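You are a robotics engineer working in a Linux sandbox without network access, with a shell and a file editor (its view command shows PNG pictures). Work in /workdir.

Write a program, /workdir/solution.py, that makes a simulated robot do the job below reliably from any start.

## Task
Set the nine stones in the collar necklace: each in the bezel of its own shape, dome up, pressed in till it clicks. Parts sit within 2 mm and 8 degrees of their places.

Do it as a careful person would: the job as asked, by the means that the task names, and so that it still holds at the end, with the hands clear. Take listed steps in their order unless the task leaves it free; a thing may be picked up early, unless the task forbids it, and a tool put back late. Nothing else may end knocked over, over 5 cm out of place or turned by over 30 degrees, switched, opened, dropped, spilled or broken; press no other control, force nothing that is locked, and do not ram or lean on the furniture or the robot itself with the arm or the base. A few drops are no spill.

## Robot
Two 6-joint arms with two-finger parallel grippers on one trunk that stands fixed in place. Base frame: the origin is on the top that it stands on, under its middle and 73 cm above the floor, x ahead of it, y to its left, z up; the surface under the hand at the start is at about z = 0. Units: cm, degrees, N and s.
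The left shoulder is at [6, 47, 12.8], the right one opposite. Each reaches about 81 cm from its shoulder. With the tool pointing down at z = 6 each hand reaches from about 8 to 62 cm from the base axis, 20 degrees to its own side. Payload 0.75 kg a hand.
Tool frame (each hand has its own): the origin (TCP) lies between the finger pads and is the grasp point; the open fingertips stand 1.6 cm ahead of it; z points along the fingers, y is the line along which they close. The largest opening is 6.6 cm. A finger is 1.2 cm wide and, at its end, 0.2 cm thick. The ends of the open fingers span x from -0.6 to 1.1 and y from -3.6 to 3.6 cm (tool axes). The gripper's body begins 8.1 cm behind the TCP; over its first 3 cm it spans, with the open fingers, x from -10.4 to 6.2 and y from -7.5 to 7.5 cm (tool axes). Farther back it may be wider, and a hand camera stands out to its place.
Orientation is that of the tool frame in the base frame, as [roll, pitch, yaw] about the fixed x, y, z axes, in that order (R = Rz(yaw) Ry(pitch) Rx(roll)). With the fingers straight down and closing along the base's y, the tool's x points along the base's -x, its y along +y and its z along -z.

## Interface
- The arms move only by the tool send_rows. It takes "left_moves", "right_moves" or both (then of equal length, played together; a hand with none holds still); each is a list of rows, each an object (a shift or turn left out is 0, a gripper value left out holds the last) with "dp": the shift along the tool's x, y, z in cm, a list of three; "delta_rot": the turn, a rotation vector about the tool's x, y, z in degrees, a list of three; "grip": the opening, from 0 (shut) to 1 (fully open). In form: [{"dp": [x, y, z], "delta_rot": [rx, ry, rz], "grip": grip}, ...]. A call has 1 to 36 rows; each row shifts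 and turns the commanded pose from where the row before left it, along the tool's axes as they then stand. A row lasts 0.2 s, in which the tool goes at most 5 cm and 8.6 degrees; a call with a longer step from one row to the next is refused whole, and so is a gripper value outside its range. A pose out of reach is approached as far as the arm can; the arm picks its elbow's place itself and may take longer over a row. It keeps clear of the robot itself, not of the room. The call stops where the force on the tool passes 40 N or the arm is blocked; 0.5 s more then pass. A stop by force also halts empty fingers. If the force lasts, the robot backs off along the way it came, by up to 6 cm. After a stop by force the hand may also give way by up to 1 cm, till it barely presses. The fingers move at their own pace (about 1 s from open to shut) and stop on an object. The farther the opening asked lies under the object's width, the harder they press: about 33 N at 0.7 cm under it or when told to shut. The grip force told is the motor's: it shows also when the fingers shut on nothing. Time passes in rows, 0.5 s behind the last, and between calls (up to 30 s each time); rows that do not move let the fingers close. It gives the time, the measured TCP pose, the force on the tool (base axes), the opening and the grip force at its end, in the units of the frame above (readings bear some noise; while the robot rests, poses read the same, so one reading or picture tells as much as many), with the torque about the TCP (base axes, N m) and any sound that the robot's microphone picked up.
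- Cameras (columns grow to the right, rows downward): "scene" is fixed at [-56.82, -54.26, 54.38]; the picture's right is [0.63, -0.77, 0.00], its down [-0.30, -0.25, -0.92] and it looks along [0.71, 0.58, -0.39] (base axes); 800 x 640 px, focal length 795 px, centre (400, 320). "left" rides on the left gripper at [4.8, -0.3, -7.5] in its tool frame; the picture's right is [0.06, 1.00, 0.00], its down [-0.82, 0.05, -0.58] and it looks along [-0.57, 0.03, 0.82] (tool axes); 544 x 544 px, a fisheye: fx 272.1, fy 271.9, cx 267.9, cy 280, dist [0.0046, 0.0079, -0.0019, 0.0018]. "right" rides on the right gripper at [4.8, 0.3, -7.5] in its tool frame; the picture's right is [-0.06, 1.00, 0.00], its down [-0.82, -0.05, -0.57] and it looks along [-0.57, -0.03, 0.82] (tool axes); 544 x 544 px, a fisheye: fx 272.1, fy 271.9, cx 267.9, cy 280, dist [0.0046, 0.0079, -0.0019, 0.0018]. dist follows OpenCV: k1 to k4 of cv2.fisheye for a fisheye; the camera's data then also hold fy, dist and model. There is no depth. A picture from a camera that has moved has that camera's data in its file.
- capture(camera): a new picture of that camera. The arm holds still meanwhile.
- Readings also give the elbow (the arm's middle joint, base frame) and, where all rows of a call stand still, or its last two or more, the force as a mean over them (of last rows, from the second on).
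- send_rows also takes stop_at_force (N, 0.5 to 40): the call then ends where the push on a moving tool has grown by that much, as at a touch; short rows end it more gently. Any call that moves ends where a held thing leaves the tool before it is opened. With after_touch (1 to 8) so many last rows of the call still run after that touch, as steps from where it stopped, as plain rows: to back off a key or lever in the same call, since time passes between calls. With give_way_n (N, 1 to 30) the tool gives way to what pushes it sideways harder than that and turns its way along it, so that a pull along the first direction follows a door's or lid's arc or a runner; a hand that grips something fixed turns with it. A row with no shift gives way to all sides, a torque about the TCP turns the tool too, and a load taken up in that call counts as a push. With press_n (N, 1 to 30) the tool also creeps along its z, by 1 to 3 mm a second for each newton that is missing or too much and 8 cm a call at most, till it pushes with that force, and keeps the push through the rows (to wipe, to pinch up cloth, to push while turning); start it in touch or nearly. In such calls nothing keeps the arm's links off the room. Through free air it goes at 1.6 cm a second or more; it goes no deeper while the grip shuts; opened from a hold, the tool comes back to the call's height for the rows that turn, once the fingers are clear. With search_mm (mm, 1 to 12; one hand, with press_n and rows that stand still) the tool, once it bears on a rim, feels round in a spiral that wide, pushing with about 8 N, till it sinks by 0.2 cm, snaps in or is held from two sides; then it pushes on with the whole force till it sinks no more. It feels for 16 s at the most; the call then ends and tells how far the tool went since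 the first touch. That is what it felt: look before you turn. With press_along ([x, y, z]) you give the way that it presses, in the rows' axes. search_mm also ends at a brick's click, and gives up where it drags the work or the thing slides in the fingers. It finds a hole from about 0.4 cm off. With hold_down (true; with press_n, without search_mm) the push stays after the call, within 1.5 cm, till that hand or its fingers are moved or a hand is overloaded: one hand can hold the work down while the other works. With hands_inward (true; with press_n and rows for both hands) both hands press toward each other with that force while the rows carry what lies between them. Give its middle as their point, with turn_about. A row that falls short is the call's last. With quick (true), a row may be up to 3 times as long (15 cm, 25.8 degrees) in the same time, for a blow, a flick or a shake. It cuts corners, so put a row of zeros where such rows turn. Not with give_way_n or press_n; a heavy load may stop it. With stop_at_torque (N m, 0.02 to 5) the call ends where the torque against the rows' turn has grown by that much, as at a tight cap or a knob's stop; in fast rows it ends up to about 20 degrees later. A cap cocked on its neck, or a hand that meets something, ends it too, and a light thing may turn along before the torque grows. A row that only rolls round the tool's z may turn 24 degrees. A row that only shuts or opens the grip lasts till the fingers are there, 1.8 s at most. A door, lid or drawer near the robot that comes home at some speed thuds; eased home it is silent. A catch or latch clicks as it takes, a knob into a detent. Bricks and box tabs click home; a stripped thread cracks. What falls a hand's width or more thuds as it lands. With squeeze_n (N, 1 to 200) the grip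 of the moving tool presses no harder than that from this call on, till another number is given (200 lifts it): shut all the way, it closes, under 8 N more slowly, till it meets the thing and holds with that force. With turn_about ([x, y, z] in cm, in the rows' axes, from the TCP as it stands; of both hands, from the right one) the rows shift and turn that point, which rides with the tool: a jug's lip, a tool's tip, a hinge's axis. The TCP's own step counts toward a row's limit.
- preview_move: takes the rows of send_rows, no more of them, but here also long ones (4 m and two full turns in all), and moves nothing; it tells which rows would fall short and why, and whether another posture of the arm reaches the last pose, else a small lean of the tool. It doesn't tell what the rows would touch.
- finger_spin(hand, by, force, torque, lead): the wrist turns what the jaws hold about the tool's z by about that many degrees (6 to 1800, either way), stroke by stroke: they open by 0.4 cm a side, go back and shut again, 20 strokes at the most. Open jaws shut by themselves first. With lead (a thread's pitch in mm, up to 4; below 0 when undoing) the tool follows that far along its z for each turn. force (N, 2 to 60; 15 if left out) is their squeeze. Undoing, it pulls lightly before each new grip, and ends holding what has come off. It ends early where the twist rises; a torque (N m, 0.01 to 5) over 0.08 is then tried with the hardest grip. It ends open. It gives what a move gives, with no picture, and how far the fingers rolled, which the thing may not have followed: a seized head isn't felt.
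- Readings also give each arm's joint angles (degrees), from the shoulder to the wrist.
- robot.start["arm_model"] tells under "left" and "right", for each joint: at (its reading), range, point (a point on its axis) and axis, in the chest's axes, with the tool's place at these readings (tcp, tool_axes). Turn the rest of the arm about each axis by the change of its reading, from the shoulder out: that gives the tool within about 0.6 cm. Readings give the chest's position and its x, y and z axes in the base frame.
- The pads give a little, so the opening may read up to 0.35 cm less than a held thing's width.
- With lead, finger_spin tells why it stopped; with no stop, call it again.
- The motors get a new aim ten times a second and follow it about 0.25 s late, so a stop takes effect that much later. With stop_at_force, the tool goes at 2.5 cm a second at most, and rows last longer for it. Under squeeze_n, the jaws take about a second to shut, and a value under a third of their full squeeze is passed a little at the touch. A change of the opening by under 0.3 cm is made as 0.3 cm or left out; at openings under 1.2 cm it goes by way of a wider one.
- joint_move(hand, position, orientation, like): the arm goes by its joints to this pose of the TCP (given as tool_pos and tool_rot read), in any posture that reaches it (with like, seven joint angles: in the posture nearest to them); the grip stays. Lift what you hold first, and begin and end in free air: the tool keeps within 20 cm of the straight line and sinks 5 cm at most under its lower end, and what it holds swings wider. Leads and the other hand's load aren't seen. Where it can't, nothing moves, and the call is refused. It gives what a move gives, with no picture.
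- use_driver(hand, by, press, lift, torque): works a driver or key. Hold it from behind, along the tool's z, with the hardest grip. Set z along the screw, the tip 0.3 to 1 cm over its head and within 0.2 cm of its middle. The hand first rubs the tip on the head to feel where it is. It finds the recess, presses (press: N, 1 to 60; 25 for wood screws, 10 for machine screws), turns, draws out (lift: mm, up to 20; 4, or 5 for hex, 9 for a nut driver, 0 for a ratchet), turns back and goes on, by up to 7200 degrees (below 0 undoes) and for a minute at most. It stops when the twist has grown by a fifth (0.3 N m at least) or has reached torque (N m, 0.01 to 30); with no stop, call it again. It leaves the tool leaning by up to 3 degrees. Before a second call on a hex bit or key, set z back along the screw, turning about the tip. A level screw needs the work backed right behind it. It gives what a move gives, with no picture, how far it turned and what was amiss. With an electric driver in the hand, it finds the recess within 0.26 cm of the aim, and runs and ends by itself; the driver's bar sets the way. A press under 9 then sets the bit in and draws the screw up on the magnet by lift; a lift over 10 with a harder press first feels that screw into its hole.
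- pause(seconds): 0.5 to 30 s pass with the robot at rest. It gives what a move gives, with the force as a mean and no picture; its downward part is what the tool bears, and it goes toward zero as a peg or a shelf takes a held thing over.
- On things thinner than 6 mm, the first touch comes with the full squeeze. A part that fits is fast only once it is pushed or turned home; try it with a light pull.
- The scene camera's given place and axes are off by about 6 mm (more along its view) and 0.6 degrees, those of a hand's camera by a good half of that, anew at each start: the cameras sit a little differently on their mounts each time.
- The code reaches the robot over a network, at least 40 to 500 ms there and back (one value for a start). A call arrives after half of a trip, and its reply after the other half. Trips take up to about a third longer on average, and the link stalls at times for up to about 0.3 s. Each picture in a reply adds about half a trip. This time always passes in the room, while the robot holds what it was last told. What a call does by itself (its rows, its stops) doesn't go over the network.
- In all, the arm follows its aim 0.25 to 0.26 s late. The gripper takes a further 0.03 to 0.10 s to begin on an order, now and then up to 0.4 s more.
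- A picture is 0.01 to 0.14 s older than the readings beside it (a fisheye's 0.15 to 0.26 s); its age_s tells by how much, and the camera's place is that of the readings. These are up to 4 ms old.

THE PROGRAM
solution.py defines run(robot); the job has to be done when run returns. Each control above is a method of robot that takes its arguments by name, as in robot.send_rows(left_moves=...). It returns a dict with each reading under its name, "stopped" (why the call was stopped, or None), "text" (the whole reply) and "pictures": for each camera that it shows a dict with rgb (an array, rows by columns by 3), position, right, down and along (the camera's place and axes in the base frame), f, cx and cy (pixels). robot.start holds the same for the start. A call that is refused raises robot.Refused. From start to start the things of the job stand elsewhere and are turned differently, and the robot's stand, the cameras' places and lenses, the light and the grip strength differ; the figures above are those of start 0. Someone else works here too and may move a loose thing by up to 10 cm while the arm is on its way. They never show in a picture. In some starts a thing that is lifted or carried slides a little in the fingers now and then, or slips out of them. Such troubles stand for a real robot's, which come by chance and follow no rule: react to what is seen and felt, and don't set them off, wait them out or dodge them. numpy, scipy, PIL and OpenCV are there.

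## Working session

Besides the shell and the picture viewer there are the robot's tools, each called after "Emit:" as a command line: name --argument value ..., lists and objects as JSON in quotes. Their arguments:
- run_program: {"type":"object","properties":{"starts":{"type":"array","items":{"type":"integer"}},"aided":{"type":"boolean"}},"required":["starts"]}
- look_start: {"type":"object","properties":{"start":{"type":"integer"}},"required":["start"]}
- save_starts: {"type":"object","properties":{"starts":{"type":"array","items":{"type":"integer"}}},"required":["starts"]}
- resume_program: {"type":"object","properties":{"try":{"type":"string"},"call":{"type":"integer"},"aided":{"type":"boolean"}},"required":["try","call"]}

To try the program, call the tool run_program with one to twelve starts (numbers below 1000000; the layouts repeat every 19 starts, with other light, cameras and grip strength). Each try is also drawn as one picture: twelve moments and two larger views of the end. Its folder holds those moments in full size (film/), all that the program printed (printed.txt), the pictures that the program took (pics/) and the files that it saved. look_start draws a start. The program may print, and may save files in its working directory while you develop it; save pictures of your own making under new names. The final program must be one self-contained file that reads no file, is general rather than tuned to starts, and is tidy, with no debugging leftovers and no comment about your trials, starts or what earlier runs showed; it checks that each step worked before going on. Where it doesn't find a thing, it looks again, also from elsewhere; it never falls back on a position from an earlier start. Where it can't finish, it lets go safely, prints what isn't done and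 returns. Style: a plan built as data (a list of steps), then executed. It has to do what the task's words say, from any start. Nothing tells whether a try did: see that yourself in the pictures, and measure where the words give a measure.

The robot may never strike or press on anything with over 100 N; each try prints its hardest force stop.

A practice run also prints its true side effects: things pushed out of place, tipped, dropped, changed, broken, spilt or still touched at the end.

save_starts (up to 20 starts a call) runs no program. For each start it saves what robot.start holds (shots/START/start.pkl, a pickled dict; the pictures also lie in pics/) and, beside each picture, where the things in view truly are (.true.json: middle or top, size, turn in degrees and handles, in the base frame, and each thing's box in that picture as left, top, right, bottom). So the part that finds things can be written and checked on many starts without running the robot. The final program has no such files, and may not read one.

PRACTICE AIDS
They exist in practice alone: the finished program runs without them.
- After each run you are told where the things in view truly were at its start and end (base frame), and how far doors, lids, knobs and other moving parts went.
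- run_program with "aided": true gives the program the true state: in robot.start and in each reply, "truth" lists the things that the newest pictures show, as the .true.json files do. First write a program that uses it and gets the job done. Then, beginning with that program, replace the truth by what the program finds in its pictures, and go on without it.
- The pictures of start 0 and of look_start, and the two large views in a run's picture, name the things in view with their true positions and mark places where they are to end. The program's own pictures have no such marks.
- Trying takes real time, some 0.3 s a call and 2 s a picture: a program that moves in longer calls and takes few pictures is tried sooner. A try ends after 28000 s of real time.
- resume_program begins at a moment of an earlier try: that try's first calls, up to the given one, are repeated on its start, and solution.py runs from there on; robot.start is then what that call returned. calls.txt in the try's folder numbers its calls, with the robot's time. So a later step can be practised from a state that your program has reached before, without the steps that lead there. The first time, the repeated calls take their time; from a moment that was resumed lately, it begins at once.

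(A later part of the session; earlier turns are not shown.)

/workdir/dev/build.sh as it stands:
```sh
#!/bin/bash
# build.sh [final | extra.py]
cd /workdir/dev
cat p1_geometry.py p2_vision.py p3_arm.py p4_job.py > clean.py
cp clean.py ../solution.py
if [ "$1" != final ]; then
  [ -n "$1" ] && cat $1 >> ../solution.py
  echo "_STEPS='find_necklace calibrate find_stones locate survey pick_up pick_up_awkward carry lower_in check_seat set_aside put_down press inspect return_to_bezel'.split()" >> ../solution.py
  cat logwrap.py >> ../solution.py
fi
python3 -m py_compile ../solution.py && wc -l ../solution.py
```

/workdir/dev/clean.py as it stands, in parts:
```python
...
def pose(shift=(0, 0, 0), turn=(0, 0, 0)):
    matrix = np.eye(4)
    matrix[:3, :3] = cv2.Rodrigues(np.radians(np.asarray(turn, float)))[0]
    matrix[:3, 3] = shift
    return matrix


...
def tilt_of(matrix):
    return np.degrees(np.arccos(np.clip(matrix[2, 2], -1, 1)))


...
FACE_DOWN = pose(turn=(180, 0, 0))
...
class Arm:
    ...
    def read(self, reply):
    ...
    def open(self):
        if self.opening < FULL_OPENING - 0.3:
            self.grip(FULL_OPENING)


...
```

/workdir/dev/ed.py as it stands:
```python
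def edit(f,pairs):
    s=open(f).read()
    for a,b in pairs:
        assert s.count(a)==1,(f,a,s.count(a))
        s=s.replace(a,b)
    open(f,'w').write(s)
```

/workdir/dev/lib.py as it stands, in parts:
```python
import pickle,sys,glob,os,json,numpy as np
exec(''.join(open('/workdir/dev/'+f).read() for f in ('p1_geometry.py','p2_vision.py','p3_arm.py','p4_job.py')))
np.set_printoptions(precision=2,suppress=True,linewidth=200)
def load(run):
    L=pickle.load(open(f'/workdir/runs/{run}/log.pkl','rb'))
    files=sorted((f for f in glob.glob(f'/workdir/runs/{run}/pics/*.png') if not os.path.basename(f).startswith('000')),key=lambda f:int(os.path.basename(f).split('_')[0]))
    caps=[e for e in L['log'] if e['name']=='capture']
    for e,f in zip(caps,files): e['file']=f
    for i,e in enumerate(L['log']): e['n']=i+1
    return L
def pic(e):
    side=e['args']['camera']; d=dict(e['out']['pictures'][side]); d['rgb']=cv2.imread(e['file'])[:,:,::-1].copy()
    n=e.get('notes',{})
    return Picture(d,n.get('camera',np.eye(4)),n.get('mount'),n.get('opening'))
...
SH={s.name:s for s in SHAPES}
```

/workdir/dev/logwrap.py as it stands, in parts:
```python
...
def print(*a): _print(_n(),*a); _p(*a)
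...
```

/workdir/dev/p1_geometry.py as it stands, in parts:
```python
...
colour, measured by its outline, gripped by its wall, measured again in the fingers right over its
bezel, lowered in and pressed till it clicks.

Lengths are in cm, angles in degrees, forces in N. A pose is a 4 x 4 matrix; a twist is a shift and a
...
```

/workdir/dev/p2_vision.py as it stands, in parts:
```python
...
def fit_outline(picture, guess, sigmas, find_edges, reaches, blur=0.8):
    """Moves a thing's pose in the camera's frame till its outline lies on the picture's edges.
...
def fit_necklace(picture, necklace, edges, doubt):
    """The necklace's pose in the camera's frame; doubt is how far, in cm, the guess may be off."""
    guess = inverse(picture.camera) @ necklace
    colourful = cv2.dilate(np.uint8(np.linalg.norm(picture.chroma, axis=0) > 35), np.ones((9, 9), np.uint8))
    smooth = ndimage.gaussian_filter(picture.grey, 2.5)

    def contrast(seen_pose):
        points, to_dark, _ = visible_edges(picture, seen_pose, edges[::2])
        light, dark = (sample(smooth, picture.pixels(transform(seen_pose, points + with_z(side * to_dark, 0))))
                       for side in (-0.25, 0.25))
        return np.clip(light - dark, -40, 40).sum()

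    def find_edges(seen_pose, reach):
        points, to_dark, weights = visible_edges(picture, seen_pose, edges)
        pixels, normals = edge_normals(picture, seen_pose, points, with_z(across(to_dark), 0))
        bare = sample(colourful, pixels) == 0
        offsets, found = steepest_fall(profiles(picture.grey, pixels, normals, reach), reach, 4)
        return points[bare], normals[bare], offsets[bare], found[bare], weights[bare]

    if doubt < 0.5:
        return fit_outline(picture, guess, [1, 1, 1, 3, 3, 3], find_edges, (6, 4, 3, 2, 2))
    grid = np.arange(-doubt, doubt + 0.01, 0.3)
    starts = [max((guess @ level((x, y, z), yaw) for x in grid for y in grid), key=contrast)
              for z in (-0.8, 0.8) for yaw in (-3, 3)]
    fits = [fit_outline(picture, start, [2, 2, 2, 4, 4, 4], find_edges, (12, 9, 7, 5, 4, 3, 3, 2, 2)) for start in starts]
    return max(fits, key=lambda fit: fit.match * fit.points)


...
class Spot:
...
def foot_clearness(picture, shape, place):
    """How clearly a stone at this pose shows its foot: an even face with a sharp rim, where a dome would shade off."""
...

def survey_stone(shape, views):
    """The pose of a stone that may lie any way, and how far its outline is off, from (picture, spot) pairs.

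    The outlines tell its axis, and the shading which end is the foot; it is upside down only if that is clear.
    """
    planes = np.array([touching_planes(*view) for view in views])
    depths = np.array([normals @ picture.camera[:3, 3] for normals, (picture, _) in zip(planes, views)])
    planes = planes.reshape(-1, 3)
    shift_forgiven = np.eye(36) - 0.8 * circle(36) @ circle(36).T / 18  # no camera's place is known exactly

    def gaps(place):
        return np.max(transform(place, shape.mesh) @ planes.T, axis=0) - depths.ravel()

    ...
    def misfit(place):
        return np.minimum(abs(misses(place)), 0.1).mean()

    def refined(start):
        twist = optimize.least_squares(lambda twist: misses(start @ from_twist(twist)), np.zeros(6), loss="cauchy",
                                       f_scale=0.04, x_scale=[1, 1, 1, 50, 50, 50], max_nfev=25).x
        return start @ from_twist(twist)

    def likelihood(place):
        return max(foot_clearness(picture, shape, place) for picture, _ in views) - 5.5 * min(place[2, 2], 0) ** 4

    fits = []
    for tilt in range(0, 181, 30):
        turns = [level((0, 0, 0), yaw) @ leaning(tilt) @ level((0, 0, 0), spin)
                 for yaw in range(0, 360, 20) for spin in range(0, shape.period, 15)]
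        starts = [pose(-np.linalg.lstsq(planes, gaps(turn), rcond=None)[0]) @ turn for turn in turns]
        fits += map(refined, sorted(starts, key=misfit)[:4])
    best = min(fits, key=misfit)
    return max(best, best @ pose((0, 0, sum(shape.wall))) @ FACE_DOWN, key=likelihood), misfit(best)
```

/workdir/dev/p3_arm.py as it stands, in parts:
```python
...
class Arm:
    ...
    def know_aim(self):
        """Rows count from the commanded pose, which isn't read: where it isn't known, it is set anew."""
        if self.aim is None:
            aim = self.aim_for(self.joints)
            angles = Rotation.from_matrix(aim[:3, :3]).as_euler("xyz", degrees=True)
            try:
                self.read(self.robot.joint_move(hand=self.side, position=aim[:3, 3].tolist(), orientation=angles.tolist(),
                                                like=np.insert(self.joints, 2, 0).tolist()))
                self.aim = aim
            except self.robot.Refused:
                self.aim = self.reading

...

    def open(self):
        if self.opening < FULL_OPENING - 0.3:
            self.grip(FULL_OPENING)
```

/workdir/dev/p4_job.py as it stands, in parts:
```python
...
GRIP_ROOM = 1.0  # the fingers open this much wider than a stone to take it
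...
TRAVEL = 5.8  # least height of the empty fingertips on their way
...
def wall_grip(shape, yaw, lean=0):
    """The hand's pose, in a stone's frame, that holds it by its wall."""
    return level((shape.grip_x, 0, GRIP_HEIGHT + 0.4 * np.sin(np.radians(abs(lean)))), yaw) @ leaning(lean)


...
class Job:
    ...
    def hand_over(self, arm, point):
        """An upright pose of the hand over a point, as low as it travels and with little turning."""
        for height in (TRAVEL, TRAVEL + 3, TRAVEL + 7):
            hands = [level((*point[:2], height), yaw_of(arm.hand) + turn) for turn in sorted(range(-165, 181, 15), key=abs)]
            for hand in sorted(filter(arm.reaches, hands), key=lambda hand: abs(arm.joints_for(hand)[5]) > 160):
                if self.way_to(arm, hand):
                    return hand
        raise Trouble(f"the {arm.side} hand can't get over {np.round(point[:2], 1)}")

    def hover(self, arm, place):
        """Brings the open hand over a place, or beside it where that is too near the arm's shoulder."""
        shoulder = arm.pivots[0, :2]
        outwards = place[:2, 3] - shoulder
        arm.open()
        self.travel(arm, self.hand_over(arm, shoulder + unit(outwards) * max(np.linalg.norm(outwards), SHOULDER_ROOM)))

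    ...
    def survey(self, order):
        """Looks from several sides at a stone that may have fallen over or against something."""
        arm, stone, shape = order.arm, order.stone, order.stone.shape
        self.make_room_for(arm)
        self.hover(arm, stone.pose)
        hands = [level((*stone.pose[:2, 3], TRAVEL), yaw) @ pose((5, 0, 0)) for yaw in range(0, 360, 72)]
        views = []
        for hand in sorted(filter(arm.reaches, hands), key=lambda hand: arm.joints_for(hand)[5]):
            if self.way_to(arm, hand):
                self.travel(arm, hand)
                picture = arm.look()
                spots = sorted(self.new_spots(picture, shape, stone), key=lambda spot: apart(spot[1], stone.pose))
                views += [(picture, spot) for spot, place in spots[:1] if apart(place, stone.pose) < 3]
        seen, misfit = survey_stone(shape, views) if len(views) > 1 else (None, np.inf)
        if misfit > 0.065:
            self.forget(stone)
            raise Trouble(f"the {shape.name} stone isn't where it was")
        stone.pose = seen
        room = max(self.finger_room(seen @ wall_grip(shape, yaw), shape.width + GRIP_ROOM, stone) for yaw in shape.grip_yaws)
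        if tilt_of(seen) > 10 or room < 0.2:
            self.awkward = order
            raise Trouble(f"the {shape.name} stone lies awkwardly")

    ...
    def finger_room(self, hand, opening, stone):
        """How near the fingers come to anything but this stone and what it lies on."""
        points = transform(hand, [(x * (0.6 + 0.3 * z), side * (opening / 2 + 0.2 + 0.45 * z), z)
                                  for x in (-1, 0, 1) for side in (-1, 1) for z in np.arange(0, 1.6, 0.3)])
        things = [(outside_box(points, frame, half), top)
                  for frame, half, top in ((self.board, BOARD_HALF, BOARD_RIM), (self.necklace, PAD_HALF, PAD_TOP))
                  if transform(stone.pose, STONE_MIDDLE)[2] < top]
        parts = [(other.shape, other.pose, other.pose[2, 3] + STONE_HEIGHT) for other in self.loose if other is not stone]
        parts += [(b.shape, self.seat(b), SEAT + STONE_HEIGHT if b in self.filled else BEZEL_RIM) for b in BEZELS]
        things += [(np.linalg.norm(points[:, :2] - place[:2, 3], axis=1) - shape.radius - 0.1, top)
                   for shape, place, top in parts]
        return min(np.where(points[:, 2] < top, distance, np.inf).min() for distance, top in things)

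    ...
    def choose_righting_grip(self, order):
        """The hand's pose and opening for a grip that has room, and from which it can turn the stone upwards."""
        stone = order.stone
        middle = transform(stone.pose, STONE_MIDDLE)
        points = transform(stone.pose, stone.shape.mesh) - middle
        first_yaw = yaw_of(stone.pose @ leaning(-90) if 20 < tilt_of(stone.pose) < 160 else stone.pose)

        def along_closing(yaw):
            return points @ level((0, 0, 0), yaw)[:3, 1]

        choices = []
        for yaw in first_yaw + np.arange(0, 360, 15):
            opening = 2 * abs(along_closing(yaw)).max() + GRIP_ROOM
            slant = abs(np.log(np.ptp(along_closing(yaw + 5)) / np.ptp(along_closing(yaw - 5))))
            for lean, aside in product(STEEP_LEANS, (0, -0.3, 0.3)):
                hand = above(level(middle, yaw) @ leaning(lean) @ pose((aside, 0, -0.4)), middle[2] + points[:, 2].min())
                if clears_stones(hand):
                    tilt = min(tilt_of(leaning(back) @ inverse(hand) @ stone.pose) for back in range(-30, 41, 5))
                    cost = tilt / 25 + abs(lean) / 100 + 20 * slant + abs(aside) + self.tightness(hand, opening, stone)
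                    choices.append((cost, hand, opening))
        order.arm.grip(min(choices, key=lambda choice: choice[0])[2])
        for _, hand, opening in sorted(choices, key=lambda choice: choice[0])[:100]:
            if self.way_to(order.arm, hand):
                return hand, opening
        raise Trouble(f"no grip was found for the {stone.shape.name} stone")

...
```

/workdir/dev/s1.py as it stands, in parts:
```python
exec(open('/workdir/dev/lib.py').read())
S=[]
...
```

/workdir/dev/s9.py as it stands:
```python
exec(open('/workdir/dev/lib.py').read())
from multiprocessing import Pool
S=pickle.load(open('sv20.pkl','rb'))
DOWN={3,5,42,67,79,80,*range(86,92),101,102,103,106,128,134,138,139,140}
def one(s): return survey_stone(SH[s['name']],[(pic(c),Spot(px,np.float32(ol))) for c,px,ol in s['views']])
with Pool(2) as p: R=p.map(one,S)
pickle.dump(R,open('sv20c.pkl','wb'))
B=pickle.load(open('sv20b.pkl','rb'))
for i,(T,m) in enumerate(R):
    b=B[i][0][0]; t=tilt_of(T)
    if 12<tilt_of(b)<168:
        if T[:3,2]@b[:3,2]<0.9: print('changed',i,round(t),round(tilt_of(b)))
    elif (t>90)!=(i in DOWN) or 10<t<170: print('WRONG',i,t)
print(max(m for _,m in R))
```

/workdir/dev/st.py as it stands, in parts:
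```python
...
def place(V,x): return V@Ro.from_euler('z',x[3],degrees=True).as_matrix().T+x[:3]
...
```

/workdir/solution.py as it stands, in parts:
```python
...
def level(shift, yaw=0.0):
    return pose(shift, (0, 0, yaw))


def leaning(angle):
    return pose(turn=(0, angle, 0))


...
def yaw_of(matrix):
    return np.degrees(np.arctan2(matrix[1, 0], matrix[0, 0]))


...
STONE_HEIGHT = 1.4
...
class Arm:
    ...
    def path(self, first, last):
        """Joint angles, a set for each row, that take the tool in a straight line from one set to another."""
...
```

Emit:
run_program --starts '[1,3,8,13,17,18]'

```text
start 1: the program ran to its end; ended at 1772 s after 1272 calls; force stops 0; side effects: none; picture: runs/021_start1/film.png
truly, at the start (base frame, cm): teardrop stone middle [32.6, -22.0, 1.6], turned -73.0 degrees; oval stone middle [25.1, 10.7, 1.6], turned 148.0 degrees; oval stone middle [18.4, -20.0, 1.6], turned -17.0 degrees; square stone middle [27.1, -26.9, 1.6], turned -30.0 degrees; square stone middle [17.7, 25.5, 0.7], turned -137.0 degrees; hexagonal stone middle [33.3, 11.7, 1.6], turned -4.0 degrees; hexagonal stone middle [22.9, -19.1, 1.6], turned 16.0 degrees; round stone middle [16.8, 9.0, 1.6], turned -34.0 degrees; round stone middle [19.3, -29.5, 1.6], turned 80.0 degrees; collar necklace middle [22.5, -5.5, 1.9], turned -90.0 degrees; grey bead board middle [22.5, -5.5, 0.6], turned -90.0 degrees
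truly, at the end (base frame, cm): teardrop stone middle [16.7, -5.5, 3.3], turned -90.0 degrees; oval stone middle [17.8, -2.3, 3.3], turned -92.0 degrees; oval stone middle [17.8, -8.7, 3.3], turned 90.0 degrees; square stone middle [19.7, -11.3, 3.3], turned 179.0 degrees; square stone middle [19.7, 0.2, 3.3], turned 89.0 degrees; hexagonal stone middle [22.3, 1.7, 3.3], turned 150.0 degrees; hexagonal stone middle [22.3, -12.8, 3.3], turned -150.0 degrees; round stone middle [25.2, 2.0, 3.3], turned -2.0 degrees; round stone middle [25.2, -13.1, 3.3], turned 127.0 degrees
.33  2.92] tilt 1 towards 146 misfit 0.017
#459 t=639 Setback: INJECTED drop round [ 24.83 -17.24   5.39].
#488 t=676 survey round 5 views; middle [ 24.89 -28.03   1.4 ] tilt 1 towards 86 misfit 0.014
#554 t=767 survey oval 5 views; middle [25.34 10.09  1.52] tilt 1 towards -71 misfit 0.019
#571 t=789 Setback: INJECTED drop oval [20.01  0.28  5.36].
#598 t=828 survey oval 4 views; middle [20.52 -0.44  3.68] tilt 109 towards 115 misfit 0.042
#598 t=828 Setback: the oval stone lies awkwardly.
#639 t=885 survey oval 4 views; middle [25.99 -9.22  3.29] tilt 171 towards -44 misfit 0.049
#639 t=885 Setback: the oval stone lies awkwardly.
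#680 t=944 survey oval 4 views; middle [25.45 -8.34  3.5 ] tilt 98 towards -87 misfit 0.048
#680 t=944 Setback: the oval stone lies awkwardly.
#721 t=1004 survey oval 4 views; middle [25.67 -8.43  3.14] tilt 2 towards 23 misfit 0.034
#783 t=1096 survey square 5 views; middle [17.65 24.66  0.66] tilt 2 towards -128 misfit 0.020
#841 t=1173 survey hexagonal 5 views; middle [33.56 11.35  1.45] tilt 5 towards 94 misfit 0.024
#856 t=1192 Setback: INJECTED drop hexagonal [24.2   2.59  5.3 ].
#882 t=1227 survey hexagonal 4 views; middle [24.08  5.83  1.97] tilt 147 towards -123 misfit 0.024
#882 t=1227 Setback: the hexagonal stone lies awkwardly.
#923 t=1290 survey hexagonal 4 views; middle [25.57 -9.53  3.24] tilt 177 towards 148 misfit 0.024
#923 t=1290 Setback: the hexagonal stone lies awkwardly.
#963 t=1346 survey hexagonal 4 views; middle [26.12 -8.21  3.36] tilt 90 towards 143 misfit 0.022
#963 t=1346 Setback: the hexagonal stone lies awkwardly.
#1005 t=1404 survey hexagonal 4 views; middle [25.76 -8.58  2.96] tilt 1 towards -1 misfit 0.021
#1065 t=1487 survey round 4 views; middle [17.02  8.18  1.41] tilt 0 towards 154 misfit 0.013
#1080 t=1504 Setback: INJECTED drop round [19.53  6.15  5.45].
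#1105 t=1537 survey round 4 views; middle [20.25  7.52  1.66] tilt 92 towards 74 misfit 0.031
#1105 t=1537 Setback: the round stone lies awkwardly.
#1152 t=1608 survey round 4 views; middle [25.22 -8.91  3.26] tilt 177 towards 56 misfit 0.021
#1152 t=1608 Setback: the round stone lies awkwardly.
#1190 t=1661 survey round 4 views; middle [25.52 -8.44  3.21] tilt 93 towards 53 misfit 0.023
#1190 t=1661 Setback: the round stone lies awkwardly.
#1230 t=1717 survey round 4 views; middle [25.7  -8.49  2.92] tilt 1 towards 68 misfit 0.014
#1272 t=1772 9 of 9 stones are set.
#1272 t=1772 wall 2788 in pictures 1169 n 144 in moves 1564 clock 1772.2

start 3: the program ran to its end; ended at 1111 s after 816 calls; force stops 0; side effects: none; picture: runs/021_start3/film.png
truly, at the start (base frame, cm): teardrop stone middle [26.9, -19.5, 1.6], turned 10.0 degrees; oval stone middle [33.0, 8.9, 1.6], turned 138.0 degrees; oval stone middle [15.2, -22.2, 1.6], turned -87.0 degrees; square stone middle [20.3, -21.3, 1.6], turned -76.0 degrees; square stone middle [11.7, 26.7, 0.7], turned -109.0 degrees; hexagonal stone middle [28.5, 8.6, 1.6], turned -116.0 degrees; hexagonal stone middle [30.8, -27.1, 1.6], turned -40.0 degrees; round stone middle [31.3, -20.5, 1.6], turned 127.0 degrees; round stone middle [15.0, -27.5, 1.6], turned -90.0 degrees
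truly, at the end (base frame, cm): teardrop stone middle [16.7, -5.5, 3.3], turned -92.0 degrees; oval stone middle [17.8, -2.3, 3.3], turned -91.0 degrees; oval stone middle [17.8, -8.7, 3.3], turned -91.0 degrees; square stone middle [19.7, -11.2, 3.3], turned 2.0 degrees; square stone middle [19.7, 0.2, 3.3], turned -90.0 degrees; hexagonal stone middle [22.4, 1.7, 3.3], turned -151.0 degrees; hexagonal stone middle [22.4, -12.7, 3.3], turned 30.0 degrees; round stone middle [25.2, 2.1, 3.3], turned -85.0 degrees; round stone middle [25.2, -13.1, 3.3], turned -76.0 degrees
#38 t=66 Setback: INJECTED drop teardrop [17.01 -7.38  5.44].
#64 t=100 survey teardrop 4 views; middle [16.9  -7.51  3.58] tilt 1 towards -68 misfit 0.016
#123 t=179 Setback: INJECTED drop oval [ 15.63 -16.32   5.37].
#148 t=215 survey oval 4 views; middle [ 15.45 -18.62   1.68] tilt 175 towards -159 misfit 0.032
#148 t=215 Setback: the oval stone lies awkwardly.
#194 t=279 survey oval 5 views; middle [24.41 -7.79  3.26] tilt 87 towards -92 misfit 0.033
#194 t=279 Setback: the oval stone lies awkwardly.
#241 t=343 survey oval 5 views; middle [24.48 -7.96  3.09] tilt 1 towards -166 misfit 0.017
#375 t=524 Setback: INJECTED drop round [27.27 -7.86  5.4 ].
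#404 t=560 survey round 5 views; middle [27.22 -8.03  2.92] tilt 0 towards -151 misfit 0.016
#462 t=635 survey round 4 views; middle [ 14.17 -27.5    1.45] tilt 1 towards 104 misfit 0.013
#528 t=721 survey oval 5 views; middle [32.89  8.53  1.52] tilt 0 towards -60 misfit 0.018
#543 t=739 Setback: INJECTED drop oval [24.48  2.74  5.43].
#568 t=772 survey oval 4 views; middle [22.15  9.67  1.49] tilt 172 towards 0 misfit 0.033
#568 t=772 Setback: the oval stone lies awkwardly.
#611 t=835 survey oval 4 views; middle [24.04 -7.68  3.24] tilt 95 towards -70 misfit 0.035
#611 t=835 Setback: the oval stone lies awkwardly.
#653 t=893 survey oval 4 views; middle [24.36 -3.23  3.08] tilt 2 towards -48 misfit 0.014
#711 t=976 Setback: INJECTED drop square [18.52  3.11  5.4 ].
#739 t=1013 survey square 4 views; middle [18.51  3.68  2.98] tilt 1 towards -108 misfit 0.014
#816 t=1110 9 of 9 stones are set.
#816 t=1110 wall 1873 in pictures 771 n 92 in moves 1068 clock 1110.4

start 8: the program ran to its end; ended at 841 s after 691 calls; force stops 0; side effects: none; picture: runs/021_start8/film.png
truly, at the start (base frame, cm): teardrop stone middle [22.5, -12.0, 1.6], turned -55.0 degrees; oval stone middle [20.9, 30.8, 1.6], turned 38.0 degrees; oval stone middle [17.4, -4.4, 1.6], turned -178.0 degrees; square stone middle [27.9, -10.3, 1.6], turned -65.0 degrees; square stone middle [13.4, 34.1, 1.6], turned -137.0 degrees; hexagonal stone middle [26.6, 24.5, 1.6], turned 174.0 degrees; hexagonal stone middle [28.1, -5.1, 1.6], turned -23.0 degrees; round stone middle [31.5, 24.0, 1.6], turned 13.0 degrees; round stone middle [15.0, -12.5, 1.6], turned -90.0 degrees; collar necklace middle [22.5, 9.5, 1.9], turned -90.0 degrees; grey bead board middle [22.5,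 9.5, 0.6], turned -90.0 degrees
truly, at the end (base frame, cm): teardrop stone middle [16.7, 9.5, 3.3], turned -90.0 degrees; oval stone middle [17.8, 12.7, 3.3], turned -89.0 degrees; oval stone middle [17.8, 6.3, 3.3], turned 89.0 degrees; square stone middle [19.7, 3.8, 3.3], turned -88.0 degrees; square stone middle [19.7, 15.2, 3.3], turned 179.0 degrees; hexagonal stone middle [22.4, 16.7, 3.3], turned 150.0 degrees; hexagonal stone middle [22.4, 2.3, 3.3], turned 150.0 degrees; round stone middle [25.2, 17.1, 3.3], turned -1.0 degrees; round stone middle [25.2, 1.9, 3.3], turned -74.0 degrees; collar necklace middle [22.5, 9.5, 1.9], turned -90.0 degrees; grey bead board middle [22.5, 9.5, 0.6], turned -90.0 degrees
#152 t=192 Setback: INJECTED drop teardrop [17.01 -3.76  5.34].
#182 t=231 survey teardrop 4 views; middle [16.61 -3.57  2.02] tilt 137 towards -77 misfit 0.017
#182 t=231 Setback: the teardrop stone lies awkwardly.
#225 t=284 survey teardrop 4 views; middle [25.11  6.8   3.48] tilt 89 towards -76 misfit 0.030
#225 t=284 Setback: the teardrop stone lies awkwardly.
#267 t=337 survey teardrop 4 views; middle [24.82  7.15  3.17] tilt 177 towards 95 misfit 0.024
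#267 t=337 Setback: the teardrop stone lies awkwardly.
#308 t=390 survey teardrop 4 views; middle [25.26  6.66  3.54] tilt 92 towards 86 misfit 0.027
#308 t=390 Setback: the teardrop stone lies awkwardly.
#351 t=446 survey teardrop 4 views; middle [24.89  6.9   3.06] tilt 0 towards 115 misfit 0.014
#448 t=572 Setback: INJECTED drop oval [17.64 -0.72  5.26].
#473 t=603 survey oval 4 views; middle [17.56 -0.64  2.99] tilt 1 towards -112 misfit 0.012
#546 t=670 Setback: INJECTED drop square [18.62 17.71  5.6 ].
#575 t=710 survey square 4 views; middle [16.2  23.28  1.45] tilt 2 towards 7 misfit 0.020
#691 t=841 9 of 9 stones are set.
#691 t=841 wall 1423 in pictures 564 n 68 in moves 830 clock 841.2

start 13: the program ran to its end; ended at 616 s after 488 calls; force stops 0; side effects: none; picture: runs/021_start13/film.png
truly, at the start (base frame, cm): teardrop stone middle [20.3, -27.1, 1.6], turned -163.0 degrees; oval stone middle [30.0, 13.8, 1.6], turned -50.0 degrees; oval stone middle [19.9, -19.4, 1.6], turned 41.0 degrees; square stone middle [33.6, -19.9, 1.6], turned 176.0 degrees; square stone middle [14.4, 24.8, 0.7], turned -124.0 degrees; hexagonal stone middle [21.4, 14.1, 1.6], turned -37.0 degrees; hexagonal stone middle [29.2, -22.8, 1.6], turned 30.0 degrees; round stone middle [25.5, 7.9, 1.6], turned -40.0 degrees; round stone middle [15.0, -27.5, 1.6], turned -90.0 degrees
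truly, at the end (base frame, cm): teardrop stone middle [16.7, -5.5, 3.3], turned -90.0 degrees; oval stone middle [17.8, -2.3, 3.3], turned 90.0 degrees; oval stone middle [17.8, -8.7, 3.3], turned 90.0 degrees; square stone middle [19.7, -11.2, 3.3], turned -91.0 degrees; square stone middle [19.7, 0.2, 3.3], turned 179.0 degrees; hexagonal stone middle [22.3, 1.7, 3.3], turned 89.0 degrees; hexagonal stone middle [22.3, -12.7, 3.3], turned 90.0 degrees; round stone middle [25.2, 2.1, 3.3], turned -82.0 degrees; round stone middle [25.2, -13.1, 3.3], turned -73.0 degrees
#39 t=58 Setback: INJECTED drop teardrop [ 19.03 -15.33   5.38].
#65 t=91 survey teardrop 4 views; middle [ 19.02 -15.42   2.99] tilt 1 towards -91 misfit 0.049
#262 t=331 Setback: INJECTED drop oval [23.89  5.16  5.3 ].
#288 t=362 survey oval 4 views; middle [22.88  9.78  1.56] tilt 94 towards -35 misfit 0.043
#288 t=362 Setback: the oval stone lies awkwardly.
#331 t=420 survey oval 4 views; middle [25.13 -2.78  3.  ] tilt 0 towards -52 misfit 0.014
#488 t=616 9 of 9 stones are set.
#488 t=616 wall 1101 in pictures 443 n 50 in moves 637 clock 616.3

start 17: the program ran to its end; ended at 1454 s after 1013 calls; force stops 0; side effects: none; picture: runs/021_start17/film.png
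truly, at the start (base frame, cm): teardrop stone middle [29.9, -9.4, 1.6], turned -149.0 degrees; oval stone middle [15.0, 27.0, 1.6], turned -50.0 degrees; oval stone middle [19.5, -6.7, 1.6], turned 177.0 degrees; square stone middle [15.8, -5.3, 1.6], turned -110.0 degrees; square stone middle [17.2, 34.5, 1.6], turned 170.0 degrees; hexagonal stone middle [28.0, 30.1, 1.6], turned 110.0 degrees; hexagonal stone middle [24.9, -4.9, 1.6], turned -10.0 degrees; round stone middle [27.6, 23.3, 1.6], turned -116.0 degrees; round stone middle [15.0, -12.5, 1.6], turned -90.0 degrees; collar necklace middle [22.5, 9.5, 1.9], turned -90.0 degrees; grey bead board middle [22.5, 9.5, 0.6], turned -90.0 degrees
truly, at the end (base frame, cm): teardrop stone middle [16.7, 9.5, 3.3], turned -87.0 degrees; oval stone middle [17.8, 12.7, 3.3], turned 90.0 degrees; oval stone middle [17.8, 6.3, 3.3], turned 91.0 degrees; square stone middle [19.7, 3.8, 3.3], turned 90.0 degrees; square stone middle [19.7, 15.3, 3.3], turned 180.0 degrees; hexagonal stone middle [22.3, 16.7, 3.3], turned 90.0 degrees; hexagonal stone middle [22.3, 2.3, 3.3], turned 150.0 degrees; round stone middle [25.2, 17.1, 3.3], turned -139.0 degrees; round stone middle [25.2, 1.9, 3.3], turned 139.0 degrees; collar necklace middle [22.5, 9.5, 1.9], turned -90.0 degrees; grey bead board middle [22.5, 9.5, 0.6], turned -90.0 degrees
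#39 t=66 Setback: INJECTED drop oval [18.08 -2.69  5.48].
#145 t=219 Setback: INJECTED drop round [17.18 -8.51  5.31].
#171 t=255 survey round 4 views; middle [ 16.42 -10.37   1.7 ] tilt 139 towards -119 misfit 0.019
#171 t=255 Setback: the round stone lies awkwardly.
#215 t=331 survey round 4 views; middle [24.02  6.69  3.28] tilt 90 towards 151 misfit 0.018
#215 t=331 Setback: the round stone lies awkwardly.
#256 t=391 survey round 4 views; middle [24.32  6.73  3.  ] tilt 1 towards -77 misfit 0.017
#310 t=462 survey oval 4 views; middle [14.42 26.59  1.57] tilt 1 towards 157 misfit 0.017
#367 t=538 survey oval 4 views; middle [18.03 -5.96  1.75] tilt 85 towards -55 misfit 0.033
#367 t=538 Setback: the oval stone lies awkwardly.
#408 t=595 survey oval 4 views; middle [24.16  6.57  3.16] tilt 131 towards 110 misfit 0.029
#408 t=595 Setback: the oval stone lies awkwardly.
#452 t=661 survey oval 4 views; middle [24.56  7.    3.26] tilt 92 towards 74 misfit 0.024
#452 t=661 Setback: the oval stone lies awkwardly.
#493 t=721 survey oval 4 views; middle [24.12  6.41  3.1 ] tilt 0 towards -147 misfit 0.014
#547 t=797 Setback: INJECTED drop square [18.64 18.41  5.37].
#572 t=835 survey square 4 views; middle [18.62 18.49  3.02] tilt 2 towards -26 misfit 0.015
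#626 t=904 Setback: INJECTED drop hexagonal [22.53 18.24  5.4 ].
#653 t=944 Setback: the hexagonal stone isn't where it was.
#679 t=979 survey hexagonal 5 views; middle [22.56 18.31  3.28] tilt 20 towards 72 misfit 0.019
#679 t=979 Setback: the hexagonal stone lies awkwardly.
#719 t=1034 survey hexagonal 4 views; middle [24.25  6.59  3.02] tilt 1 towards -60 misfit 0.018
#784 t=1119 survey round 5 views; middle [26.97 22.83  1.43] tilt 1 towards -8 misfit 0.013
#799 t=1136 Setback: INJECTED drop round [25.78 19.63  5.27].
#828 t=1177 survey round 4 views; middle [26.76 27.24  1.75] tilt 175 towards -141 misfit 0.027
#828 t=1177 Setback: the round stone lies awkwardly.
#872 t=1241 survey round 4 views; middle [24.35  6.75  3.29] tilt 89 towards -136 misfit 0.017
#872 t=1241 Setback: the round stone lies awkwardly.
#912 t=1298 survey round 4 views; middle [24.26  6.64  3.04] tilt 2 towards 39 misfit 0.019
#1013 t=1454 9 of 9 stones are set.
#1013 t=1454 wall 2367 in pictures 951 n 114 in moves 1372 clock 1453.5

start 18: the program ran to its end; ended at 738 s after 560 calls; force stops 0; side effects: none; picture: runs/021_start18/film.png
truly, at the start (base frame, cm): teardrop stone middle [26.6, -16.5, 1.6], turned -63.0 degrees; oval stone middle [22.1, 18.0, 1.6], turned -164.0 degrees; oval stone middle [19.5, -10.2, 1.6], turned -155.0 degrees; square stone middle [24.6, -11.5, 1.6], turned -169.0 degrees; square stone middle [20.3, 25.4, 1.6], turned -41.0 degrees; hexagonal stone middle [15.8, 22.5, 1.6], turned -17.0 degrees; hexagonal stone middle [30.3, -10.9, 1.6], turned 20.0 degrees; round stone middle [28.0, 24.6, 1.6], turned -125.0 degrees; round stone middle [13.8, -8.9, 1.6], turned 156.0 degrees; collar necklace middle [22.5, 4.5, 1.9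], turned -90.0 degrees; grey bead board middle [22.5, 4.5, 0.6], turned -90.0 degrees
truly, at the end (base frame, cm): teardrop stone middle [16.7, 4.5, 3.3], turned -91.0 degrees; oval stone middle [17.8, 7.7, 3.3], turned 91.0 degrees; oval stone middle [17.8, 1.3, 3.3], turned -90.0 degrees; square stone middle [19.7, -1.2, 3.3], turned -89.0 degrees; square stone middle [19.7, 10.2, 3.3], turned 180.0 degrees; hexagonal stone middle [22.4, 11.7, 3.3], turned -30.0 degrees; hexagonal stone middle [22.4, -2.7, 3.3], turned 90.0 degrees; round stone middle [25.2, 12.1, 3.3], turned -176.0 degrees; round stone middle [25.2, -3.1, 3.3], turned -161.0 degrees
#318 t=433 Setback: INJECTED drop hexagonal [18.2  20.68  5.28].
#344 t=466 survey hexagonal 4 views; middle [17.97 20.58  1.46] tilt 2 towards 31 misfit 0.019
#394 t=523 Setback: INJECTED drop round [27.49 19.63  5.32].
#426 t=562 survey round 5 views; middle [28.59 16.61  1.66] tilt 136 towards 29 misfit 0.028
#426 t=562 Setback: the round stone lies awkwardly.
#472 t=624 survey round 5 views; middle [25.14  7.29  3.25] tilt 92 towards 51 misfit 0.015
#472 t=624 Setback: the round stone lies awkwardly.
#518 t=687 survey round 4 views; middle [24.97  2.45  2.94] tilt 4 towards -131 misfit 0.014
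#560 t=738 9 of 9 stones are set.
#560 t=738 wall 1266 in pictures 458 n 56 in moves 786 clock 737.5
```

```bash
cd /workdir/dev; grep -c INJECTED ../runs/021_*/trace.txt; mkdir -p old/v21; cp p[1-4]_*.py old/v21/; python3 s1.py sv21.pkl 021_start1 021_start3 021_start8 021_start13 021_start17 021_start18 > /dev/null; cat > s12.py <<'E'
src=open('/workdir/dev/lib.py').read()
exec(src)
import inspect,re
code=open('p2_vision.py').read(); code=code[code.index('def survey_stone'):]
code=code[:code.index('    return max(best')]+'''    twin=refined(best @ pose((0, 0, sum(shape.wall))) @ FACE_DOWN)
    return [(p,likelihood(p),misfit(p)) for p in (best,twin)]
'''
exec(code)
from multiprocessing import Pool
S=pickle.load(open('sv21.pkl','rb'))
def one(s): return survey_stone(SH[s['name']],[(pic(c),Spot(px,np.float32(ol))) for c,px,ol in s['views']])
with Pool(2) as p: R=p.map(one,S)
flat=[]
for i,(s,r) in enumerate(zip(S,R)):
    t=tilt_of(s['T'])
    r=sorted(r,key=lambda x:-x[0][:3,2]@s['T'][:3,2])
    if 12<t<168: print(i,s['name'][:3],'%.0f'%t,'-> %.0f'%tilt_of(S[i+1]['T']),'like %.1f/%.1f'%(r[0][1],r[1][1]),'misfit %.1f/%.1f'%(r[0][2]*1e3,r[1][2]*1e3))
    else: flat.append(f"[{s['name'][:3]} {t:.0f} {r[0][1]-r[1][1]:.1f} {(r[1][2]-r[0][2])*1e3:.1f}]")
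print(' '.join(flat))
E
OMP_NUM_THREADS=1 OPENBLAS_NUM_THREADS=1 python3 s12.py
```

```text
../runs/021_start1/trace.txt:7
../runs/021_start13/trace.txt:2
../runs/021_start17/trace.txt:5
../runs/021_start18/trace.txt:2
../runs/021_start3/trace.txt:5
../runs/021_start8/trace.txt:3
2 hex 143 -> 178 like 3.2/0.0 misfit 35.0/34.4
4 hex 90 -> 1 like 1.3/0.8 misfit 22.0/28.3
8 ova 109 -> 171 like 1.5/0.0 misfit 42.5/41.9
10 ova 98 -> 2 like 0.9/0.9 misfit 48.3/51.7
14 hex 147 -> 177 like 8.7/0.0 misfit 24.0/24.4
16 hex 90 -> 1 like 1.5/0.4 misfit 21.5/24.4
19 rou 92 -> 177 like 1.4/0.9 misfit 33.6/30.7
21 rou 93 -> 1 like 5.1/0.5 misfit 23.2/28.5
25 ova 87 -> 1 like 6.1/1.0 misfit 33.3/40.0
31 ova 95 -> 2 like 3.2/1.1 misfit 34.9/37.7
34 tea 137 -> 89 like 0.1/0.0 misfit 16.9/16.8
35 tea 89 -> 177 like 1.4/-0.0 misfit 34.4/30.4
37 tea 92 -> 0 like 2.0/1.3 misfit 27.2/32.0
42 ova 94 -> 0 like 5.9/1.0 misfit 43.9/43.3
44 rou 139 -> 90 like 1.1/0.0 misfit 18.7/24.0
45 rou 90 -> 1 like 2.3/0.7 misfit 17.7/22.1
48 ova 85 -> 131 like 2.1/0.9 misfit 37.6/33.4
49 ova 131 -> 92 like 2.2/0.0 misfit 28.8/36.6
50 ova 92 -> 0 like 3.9/0.9 misfit 23.9/29.8
53 hex 20 -> 1 like 0.0/-1.8 misfit 19.1/19.0
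57 rou 89 -> 2 like 2.2/1.2 misfit 17.2/19.6
60 rou 136 -> 92 like 0.5/0.0 misfit 27.6/28.2
61 rou 92 -> 4 like 9.3/2.0 misfit 14.7/20.2
[ova 4 4.3 0.2] [squ 3 4.3 0.2] [hex 178 7.5 -0.0] [hex 1 2.7 0.0] [rou 1 4.6 0.0] [ova 1 3.1 0.1] [ova 171 3.4 0.2] [ova 2 4.0 0.1] [squ 2 4.4 0.0] [hex 5 3.3 -0.0] [hex 177 5.6 -0.0] [hex 1 1.2 -0.0] [rou 0 2.4 0.0] [rou 177 2.5 0.0] [rou 1 2.9 0.0] [tea 1 3.5 -0.0] [ova 175 0.3 -0.0] [ova 1 3.1 -0.0] [rou 0 3.7 0.0] [rou 1 4.3 -0.0] [ova 0 4.1 0.0] [ova 172 1.4 0.1] [ova 2 2.8 0.4] [squ 1 3.5 0.1] [tea 177 4.5 0.0] [tea 0 2.8 0.0] [ova 1 4.1 -0.2] [squ 2 4.1 0.0] [tea 1 4.4 -0.2] [ova 0 3.8 -0.2] [rou 1 3.5 -0.0] [ova 1 4.6 0.0] [ova 0 4.4 0.0] [squ 2 2.9 0.1] [hex 1 2.4 0.0] [rou 1 3.9 -0.0] [rou 175 4.9 0.0] [rou 2 3.2 0.0] [hex 2 3.8 -0.0] [rou 4 3.2 0.0]
```

```bash
cd /workdir/dev; cat > /tmp/e.py <<'E'
import sys; sys.path.insert(0,'/workdir/dev')
from ed import edit
edit('p2_vision.py',[
('''    The outlines tell its axis, and the shading which end is the foot; it is upside down only if that is clear.
''','''    The outlines tell its axis. Which end is the foot is told by them and by the shading together; it is taken
    to be upside down only where its foot shows clearly.
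'''),
('''        return max(foot_clearness(picture, shape, place) for picture, _ in views) - 5.5 * min(place[2, 2], 0) ** 4
''','''        clearness = max(foot_clearness(picture, shape, place) for picture, _ in views)
        return clearness - 5.5 * min(place[2, 2], 0) ** 4 - 600 * misfit(place)
'''),
('''    return max(best, best @ pose((0, 0, sum(shape.wall))) @ FACE_DOWN, key=likelihood), misfit(best)
''','''    turned_over = refined(best @ pose((0, 0, sum(shape.wall))) @ FACE_DOWN)
    return max(best, turned_over, key=likelihood), misfit(best)
'''),
])
edit('p1_geometry.py',[
('''bezel, lowered in and pressed till it clicks.
''','''bezel, lowered in and pressed till it clicks. One that has been moved or has slipped out is looked for
anew and, if it has fallen over, turned upright on the necklace's pad.

The plan is a list of steps, built from what is known; where a step doesn't work, it is built anew.
'''),
])
E
python3 /tmp/e.py; OMP_NUM_THREADS=1 OPENBLAS_NUM_THREADS=1 python3 s9.py; ./build.sh final; awk 'length>120{print FILENAME": "FNR": "length}' p[1-4]_*.py; python3 -m pyflakes ../solution.py 2>&1 | head; python3 - <<'E'
import ast,re,collections
src=open('/workdir/solution.py').read(); t=ast.parse(src)
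names=collections.Counter(re.findall(r'\w+',src))
for n in ast.walk(t):
    if isinstance(n,(ast.FunctionDef,ast.ClassDef)) and names[n.name]<2: print('unused def',n.name)
    if isinstance(n,ast.Name) and isinstance(n.ctx,ast.Store) and names[n.id]<2: print('unused',n.id)
    if isinstance(n,ast.Attribute) and isinstance(n.ctx,ast.Store) and names[n.attr]<2: print('unused attr',n.attr)
    if isinstance(n,ast.alias) and names[n.asname or n.name.split('.')[-1]]<2: print('unused import',n.name)
    if isinstance(n,ast.FunctionDef):
        used={x.id for x in ast.walk(n) if isinstance(x,ast.Name) and isinstance(x.ctx,ast.Load)}
        for x in ast.walk(n):
            if isinstance(x,ast.Name) and isinstance(x.ctx,ast.Store) and x.id not in used and x.id!='_': print('unused local',n.name,x.id)
        for a in n.args.args:
            if a.arg not in used and a.arg!='self': print('unused arg',n.name,a.arg)
print(re.findall(r'open\(|pickle|truth|trial|debug',src))
E
```

```text
changed 9 89 86
changed 133 91 90
0.047349158587826214
1520 ../solution.py
p2_vision.py: 177: 122
p3_arm.py: 240: 122
p4_job.py: 116: 124
p4_job.py: 274: 125
p4_job.py: 288: 122
p4_job.py: 337: 121
python3.13: No module named pyflakes
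unused def run
unused def __post_init__
['open(', 'open(', 'open(', 'open(']
```

View /workdir/runs/021_start17/film.png

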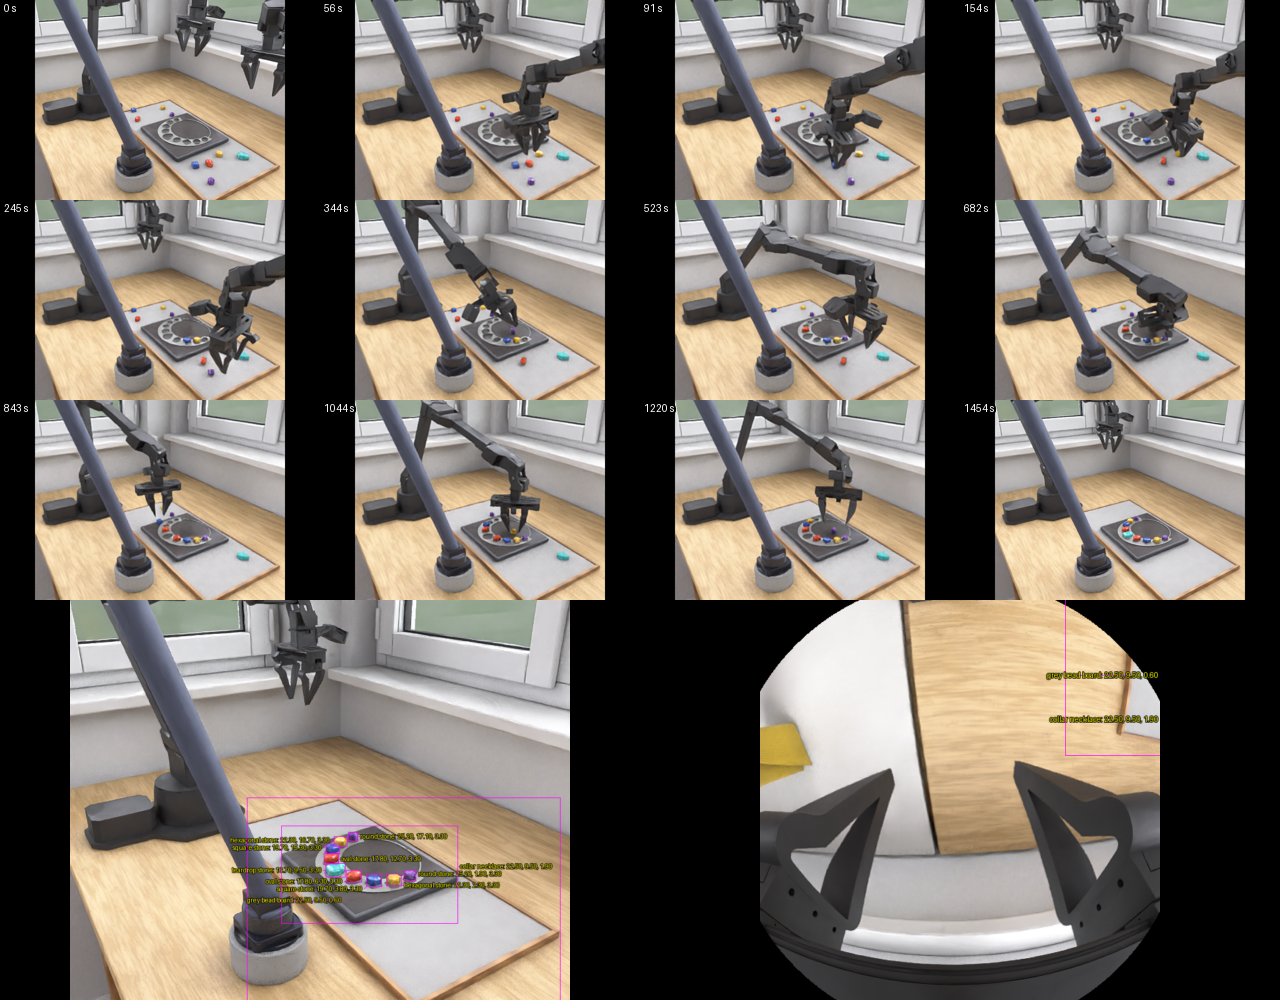

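```bash
cd /workdir/dev; sed -i 's/arm\.open()/arm.open_wide()/; s/def open(self)/def open_wide(self)/' p3_arm.py p4_job.py; cat > /tmp/e.py <<'E'
import sys; sys.path.insert(0,'/workdir/dev')
from ed import edit
edit('p2_vision.py',[
('''    fits = [fit_outline(picture, start, [2, 2, 2, 4, 4, 4], find_edges, (12, 9, 7, 5, 4, 3, 3, 2, 2)) for start in starts]
''','''    fits = [fit_outline(picture, start, [2, 2, 2, 4, 4, 4], find_edges, (12, 9, 7, 5, 4, 3, 3, 2, 2))
            for start in starts]
''')])
edit('p3_arm.py',[
('''                self.read(self.robot.joint_move(hand=self.side, position=aim[:3, 3].tolist(), orientation=angles.tolist(),
                                                like=np.insert(self.joints, 2, 0).tolist()))
''','''                self.read(self.robot.joint_move(hand=self.side, like=np.insert(self.joints, 2, 0).tolist(),
                                                position=aim[:3, 3].tolist(), orientation=angles.tolist()))
''')])
edit('p4_job.py',[
('''        for height in (TRAVEL, TRAVEL + 3, TRAVEL + 7):
            hands = [level((*point[:2], height), yaw_of(arm.hand) + turn) for turn in sorted(range(-165, 181, 15), key=abs)]
''','''        yaws = yaw_of(arm.hand) + np.array(sorted(range(-165, 181, 15), key=abs))
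        for height in (TRAVEL, TRAVEL + 3, TRAVEL + 7):
            hands = [level((*point[:2], height), yaw) for yaw in yaws]
'''),
('''        room = max(self.finger_room(seen @ wall_grip(shape, yaw), shape.width + GRIP_ROOM, stone) for yaw in shape.grip_yaws)
''','''        room = max(self.finger_room(seen @ wall_grip(shape, yaw), shape.width + GRIP_ROOM, stone)
                   for yaw in shape.grip_yaws)
'''),
('''        parts = [(other.shape, other.pose, other.pose[2, 3] + STONE_HEIGHT) for other in self.loose if other is not stone]
''','''        parts = [(s.shape, s.pose, s.pose[2, 3] + STONE_HEIGHT) for s in self.loose if s is not stone]
'''),
('''        first_yaw = yaw_of(stone.pose @ leaning(-90) if''','''        floor = middle[2] + points[:, 2].min()
        first_yaw = yaw_of(stone.pose @ leaning(-90) if'''),
('''pose((aside, 0, -0.4)), middle[2] + points[:, 2].min())''','''pose((aside, 0, -0.4)), floor)'''),
])
E
python3 /tmp/e.py; ./build.sh final; awk 'length>120{print FILENAME": "FNR": "length}' p[1-4]_*.py; grep -n "open(" ../solution.py; head -14 ../solution.py; tail -14 ../solution.py; mkdir -p old/v22; cp p[1-4]_*.py old/v22/; python3 -c "print([(n,n%19) for n in (2016,3048,4197,5338,6060,7281,8403,9529,10264,11375,12498,13001)])"
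```

```text
1524 ../solution.py
"""Set nine stones in the bezels of a collar necklace.

The necklace's outline serves as the reference: fitted to the hand cameras' pictures, it gives each
arm's true pose, from which the errors of the arm's readings are worked out. A stone is found by its
colour, measured by its outline, gripped by its wall, measured again in the fingers right over its
bezel, lowered in and pressed till it clicks. One that has been moved or has slipped out is looked for
anew and, if it has fallen over, turned upright on the necklace's pad.

The plan is a list of steps, built from what is known; where a step doesn't work, it is built anew.

Lengths are in cm, angles in degrees, forces in N. A pose is a 4 x 4 matrix; a twist is a shift and a
rotation vector, six numbers.
"""
from collections import Counter
        print(f"{len(self.clicked)} of {len(BEZELS)} stones are set.")


def run(robot):
    job = Job(robot)
    for _ in range(MOST_PLANS):
        plan = job.plan()
        if not plan:
            break
        job.execute(plan)
    job.execute(job.freeing_steps())
    for arm in job.arms:
        job.execute([(job.park, arm)])
    job.report()
[(2016, 2), (3048, 8), (4197, 17), (5338, 18), (6060, 18), (7281, 4), (8403, 5), (9529, 10), (10264, 4), (11375, 13), (12498, 15), (13001, 5)]
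```

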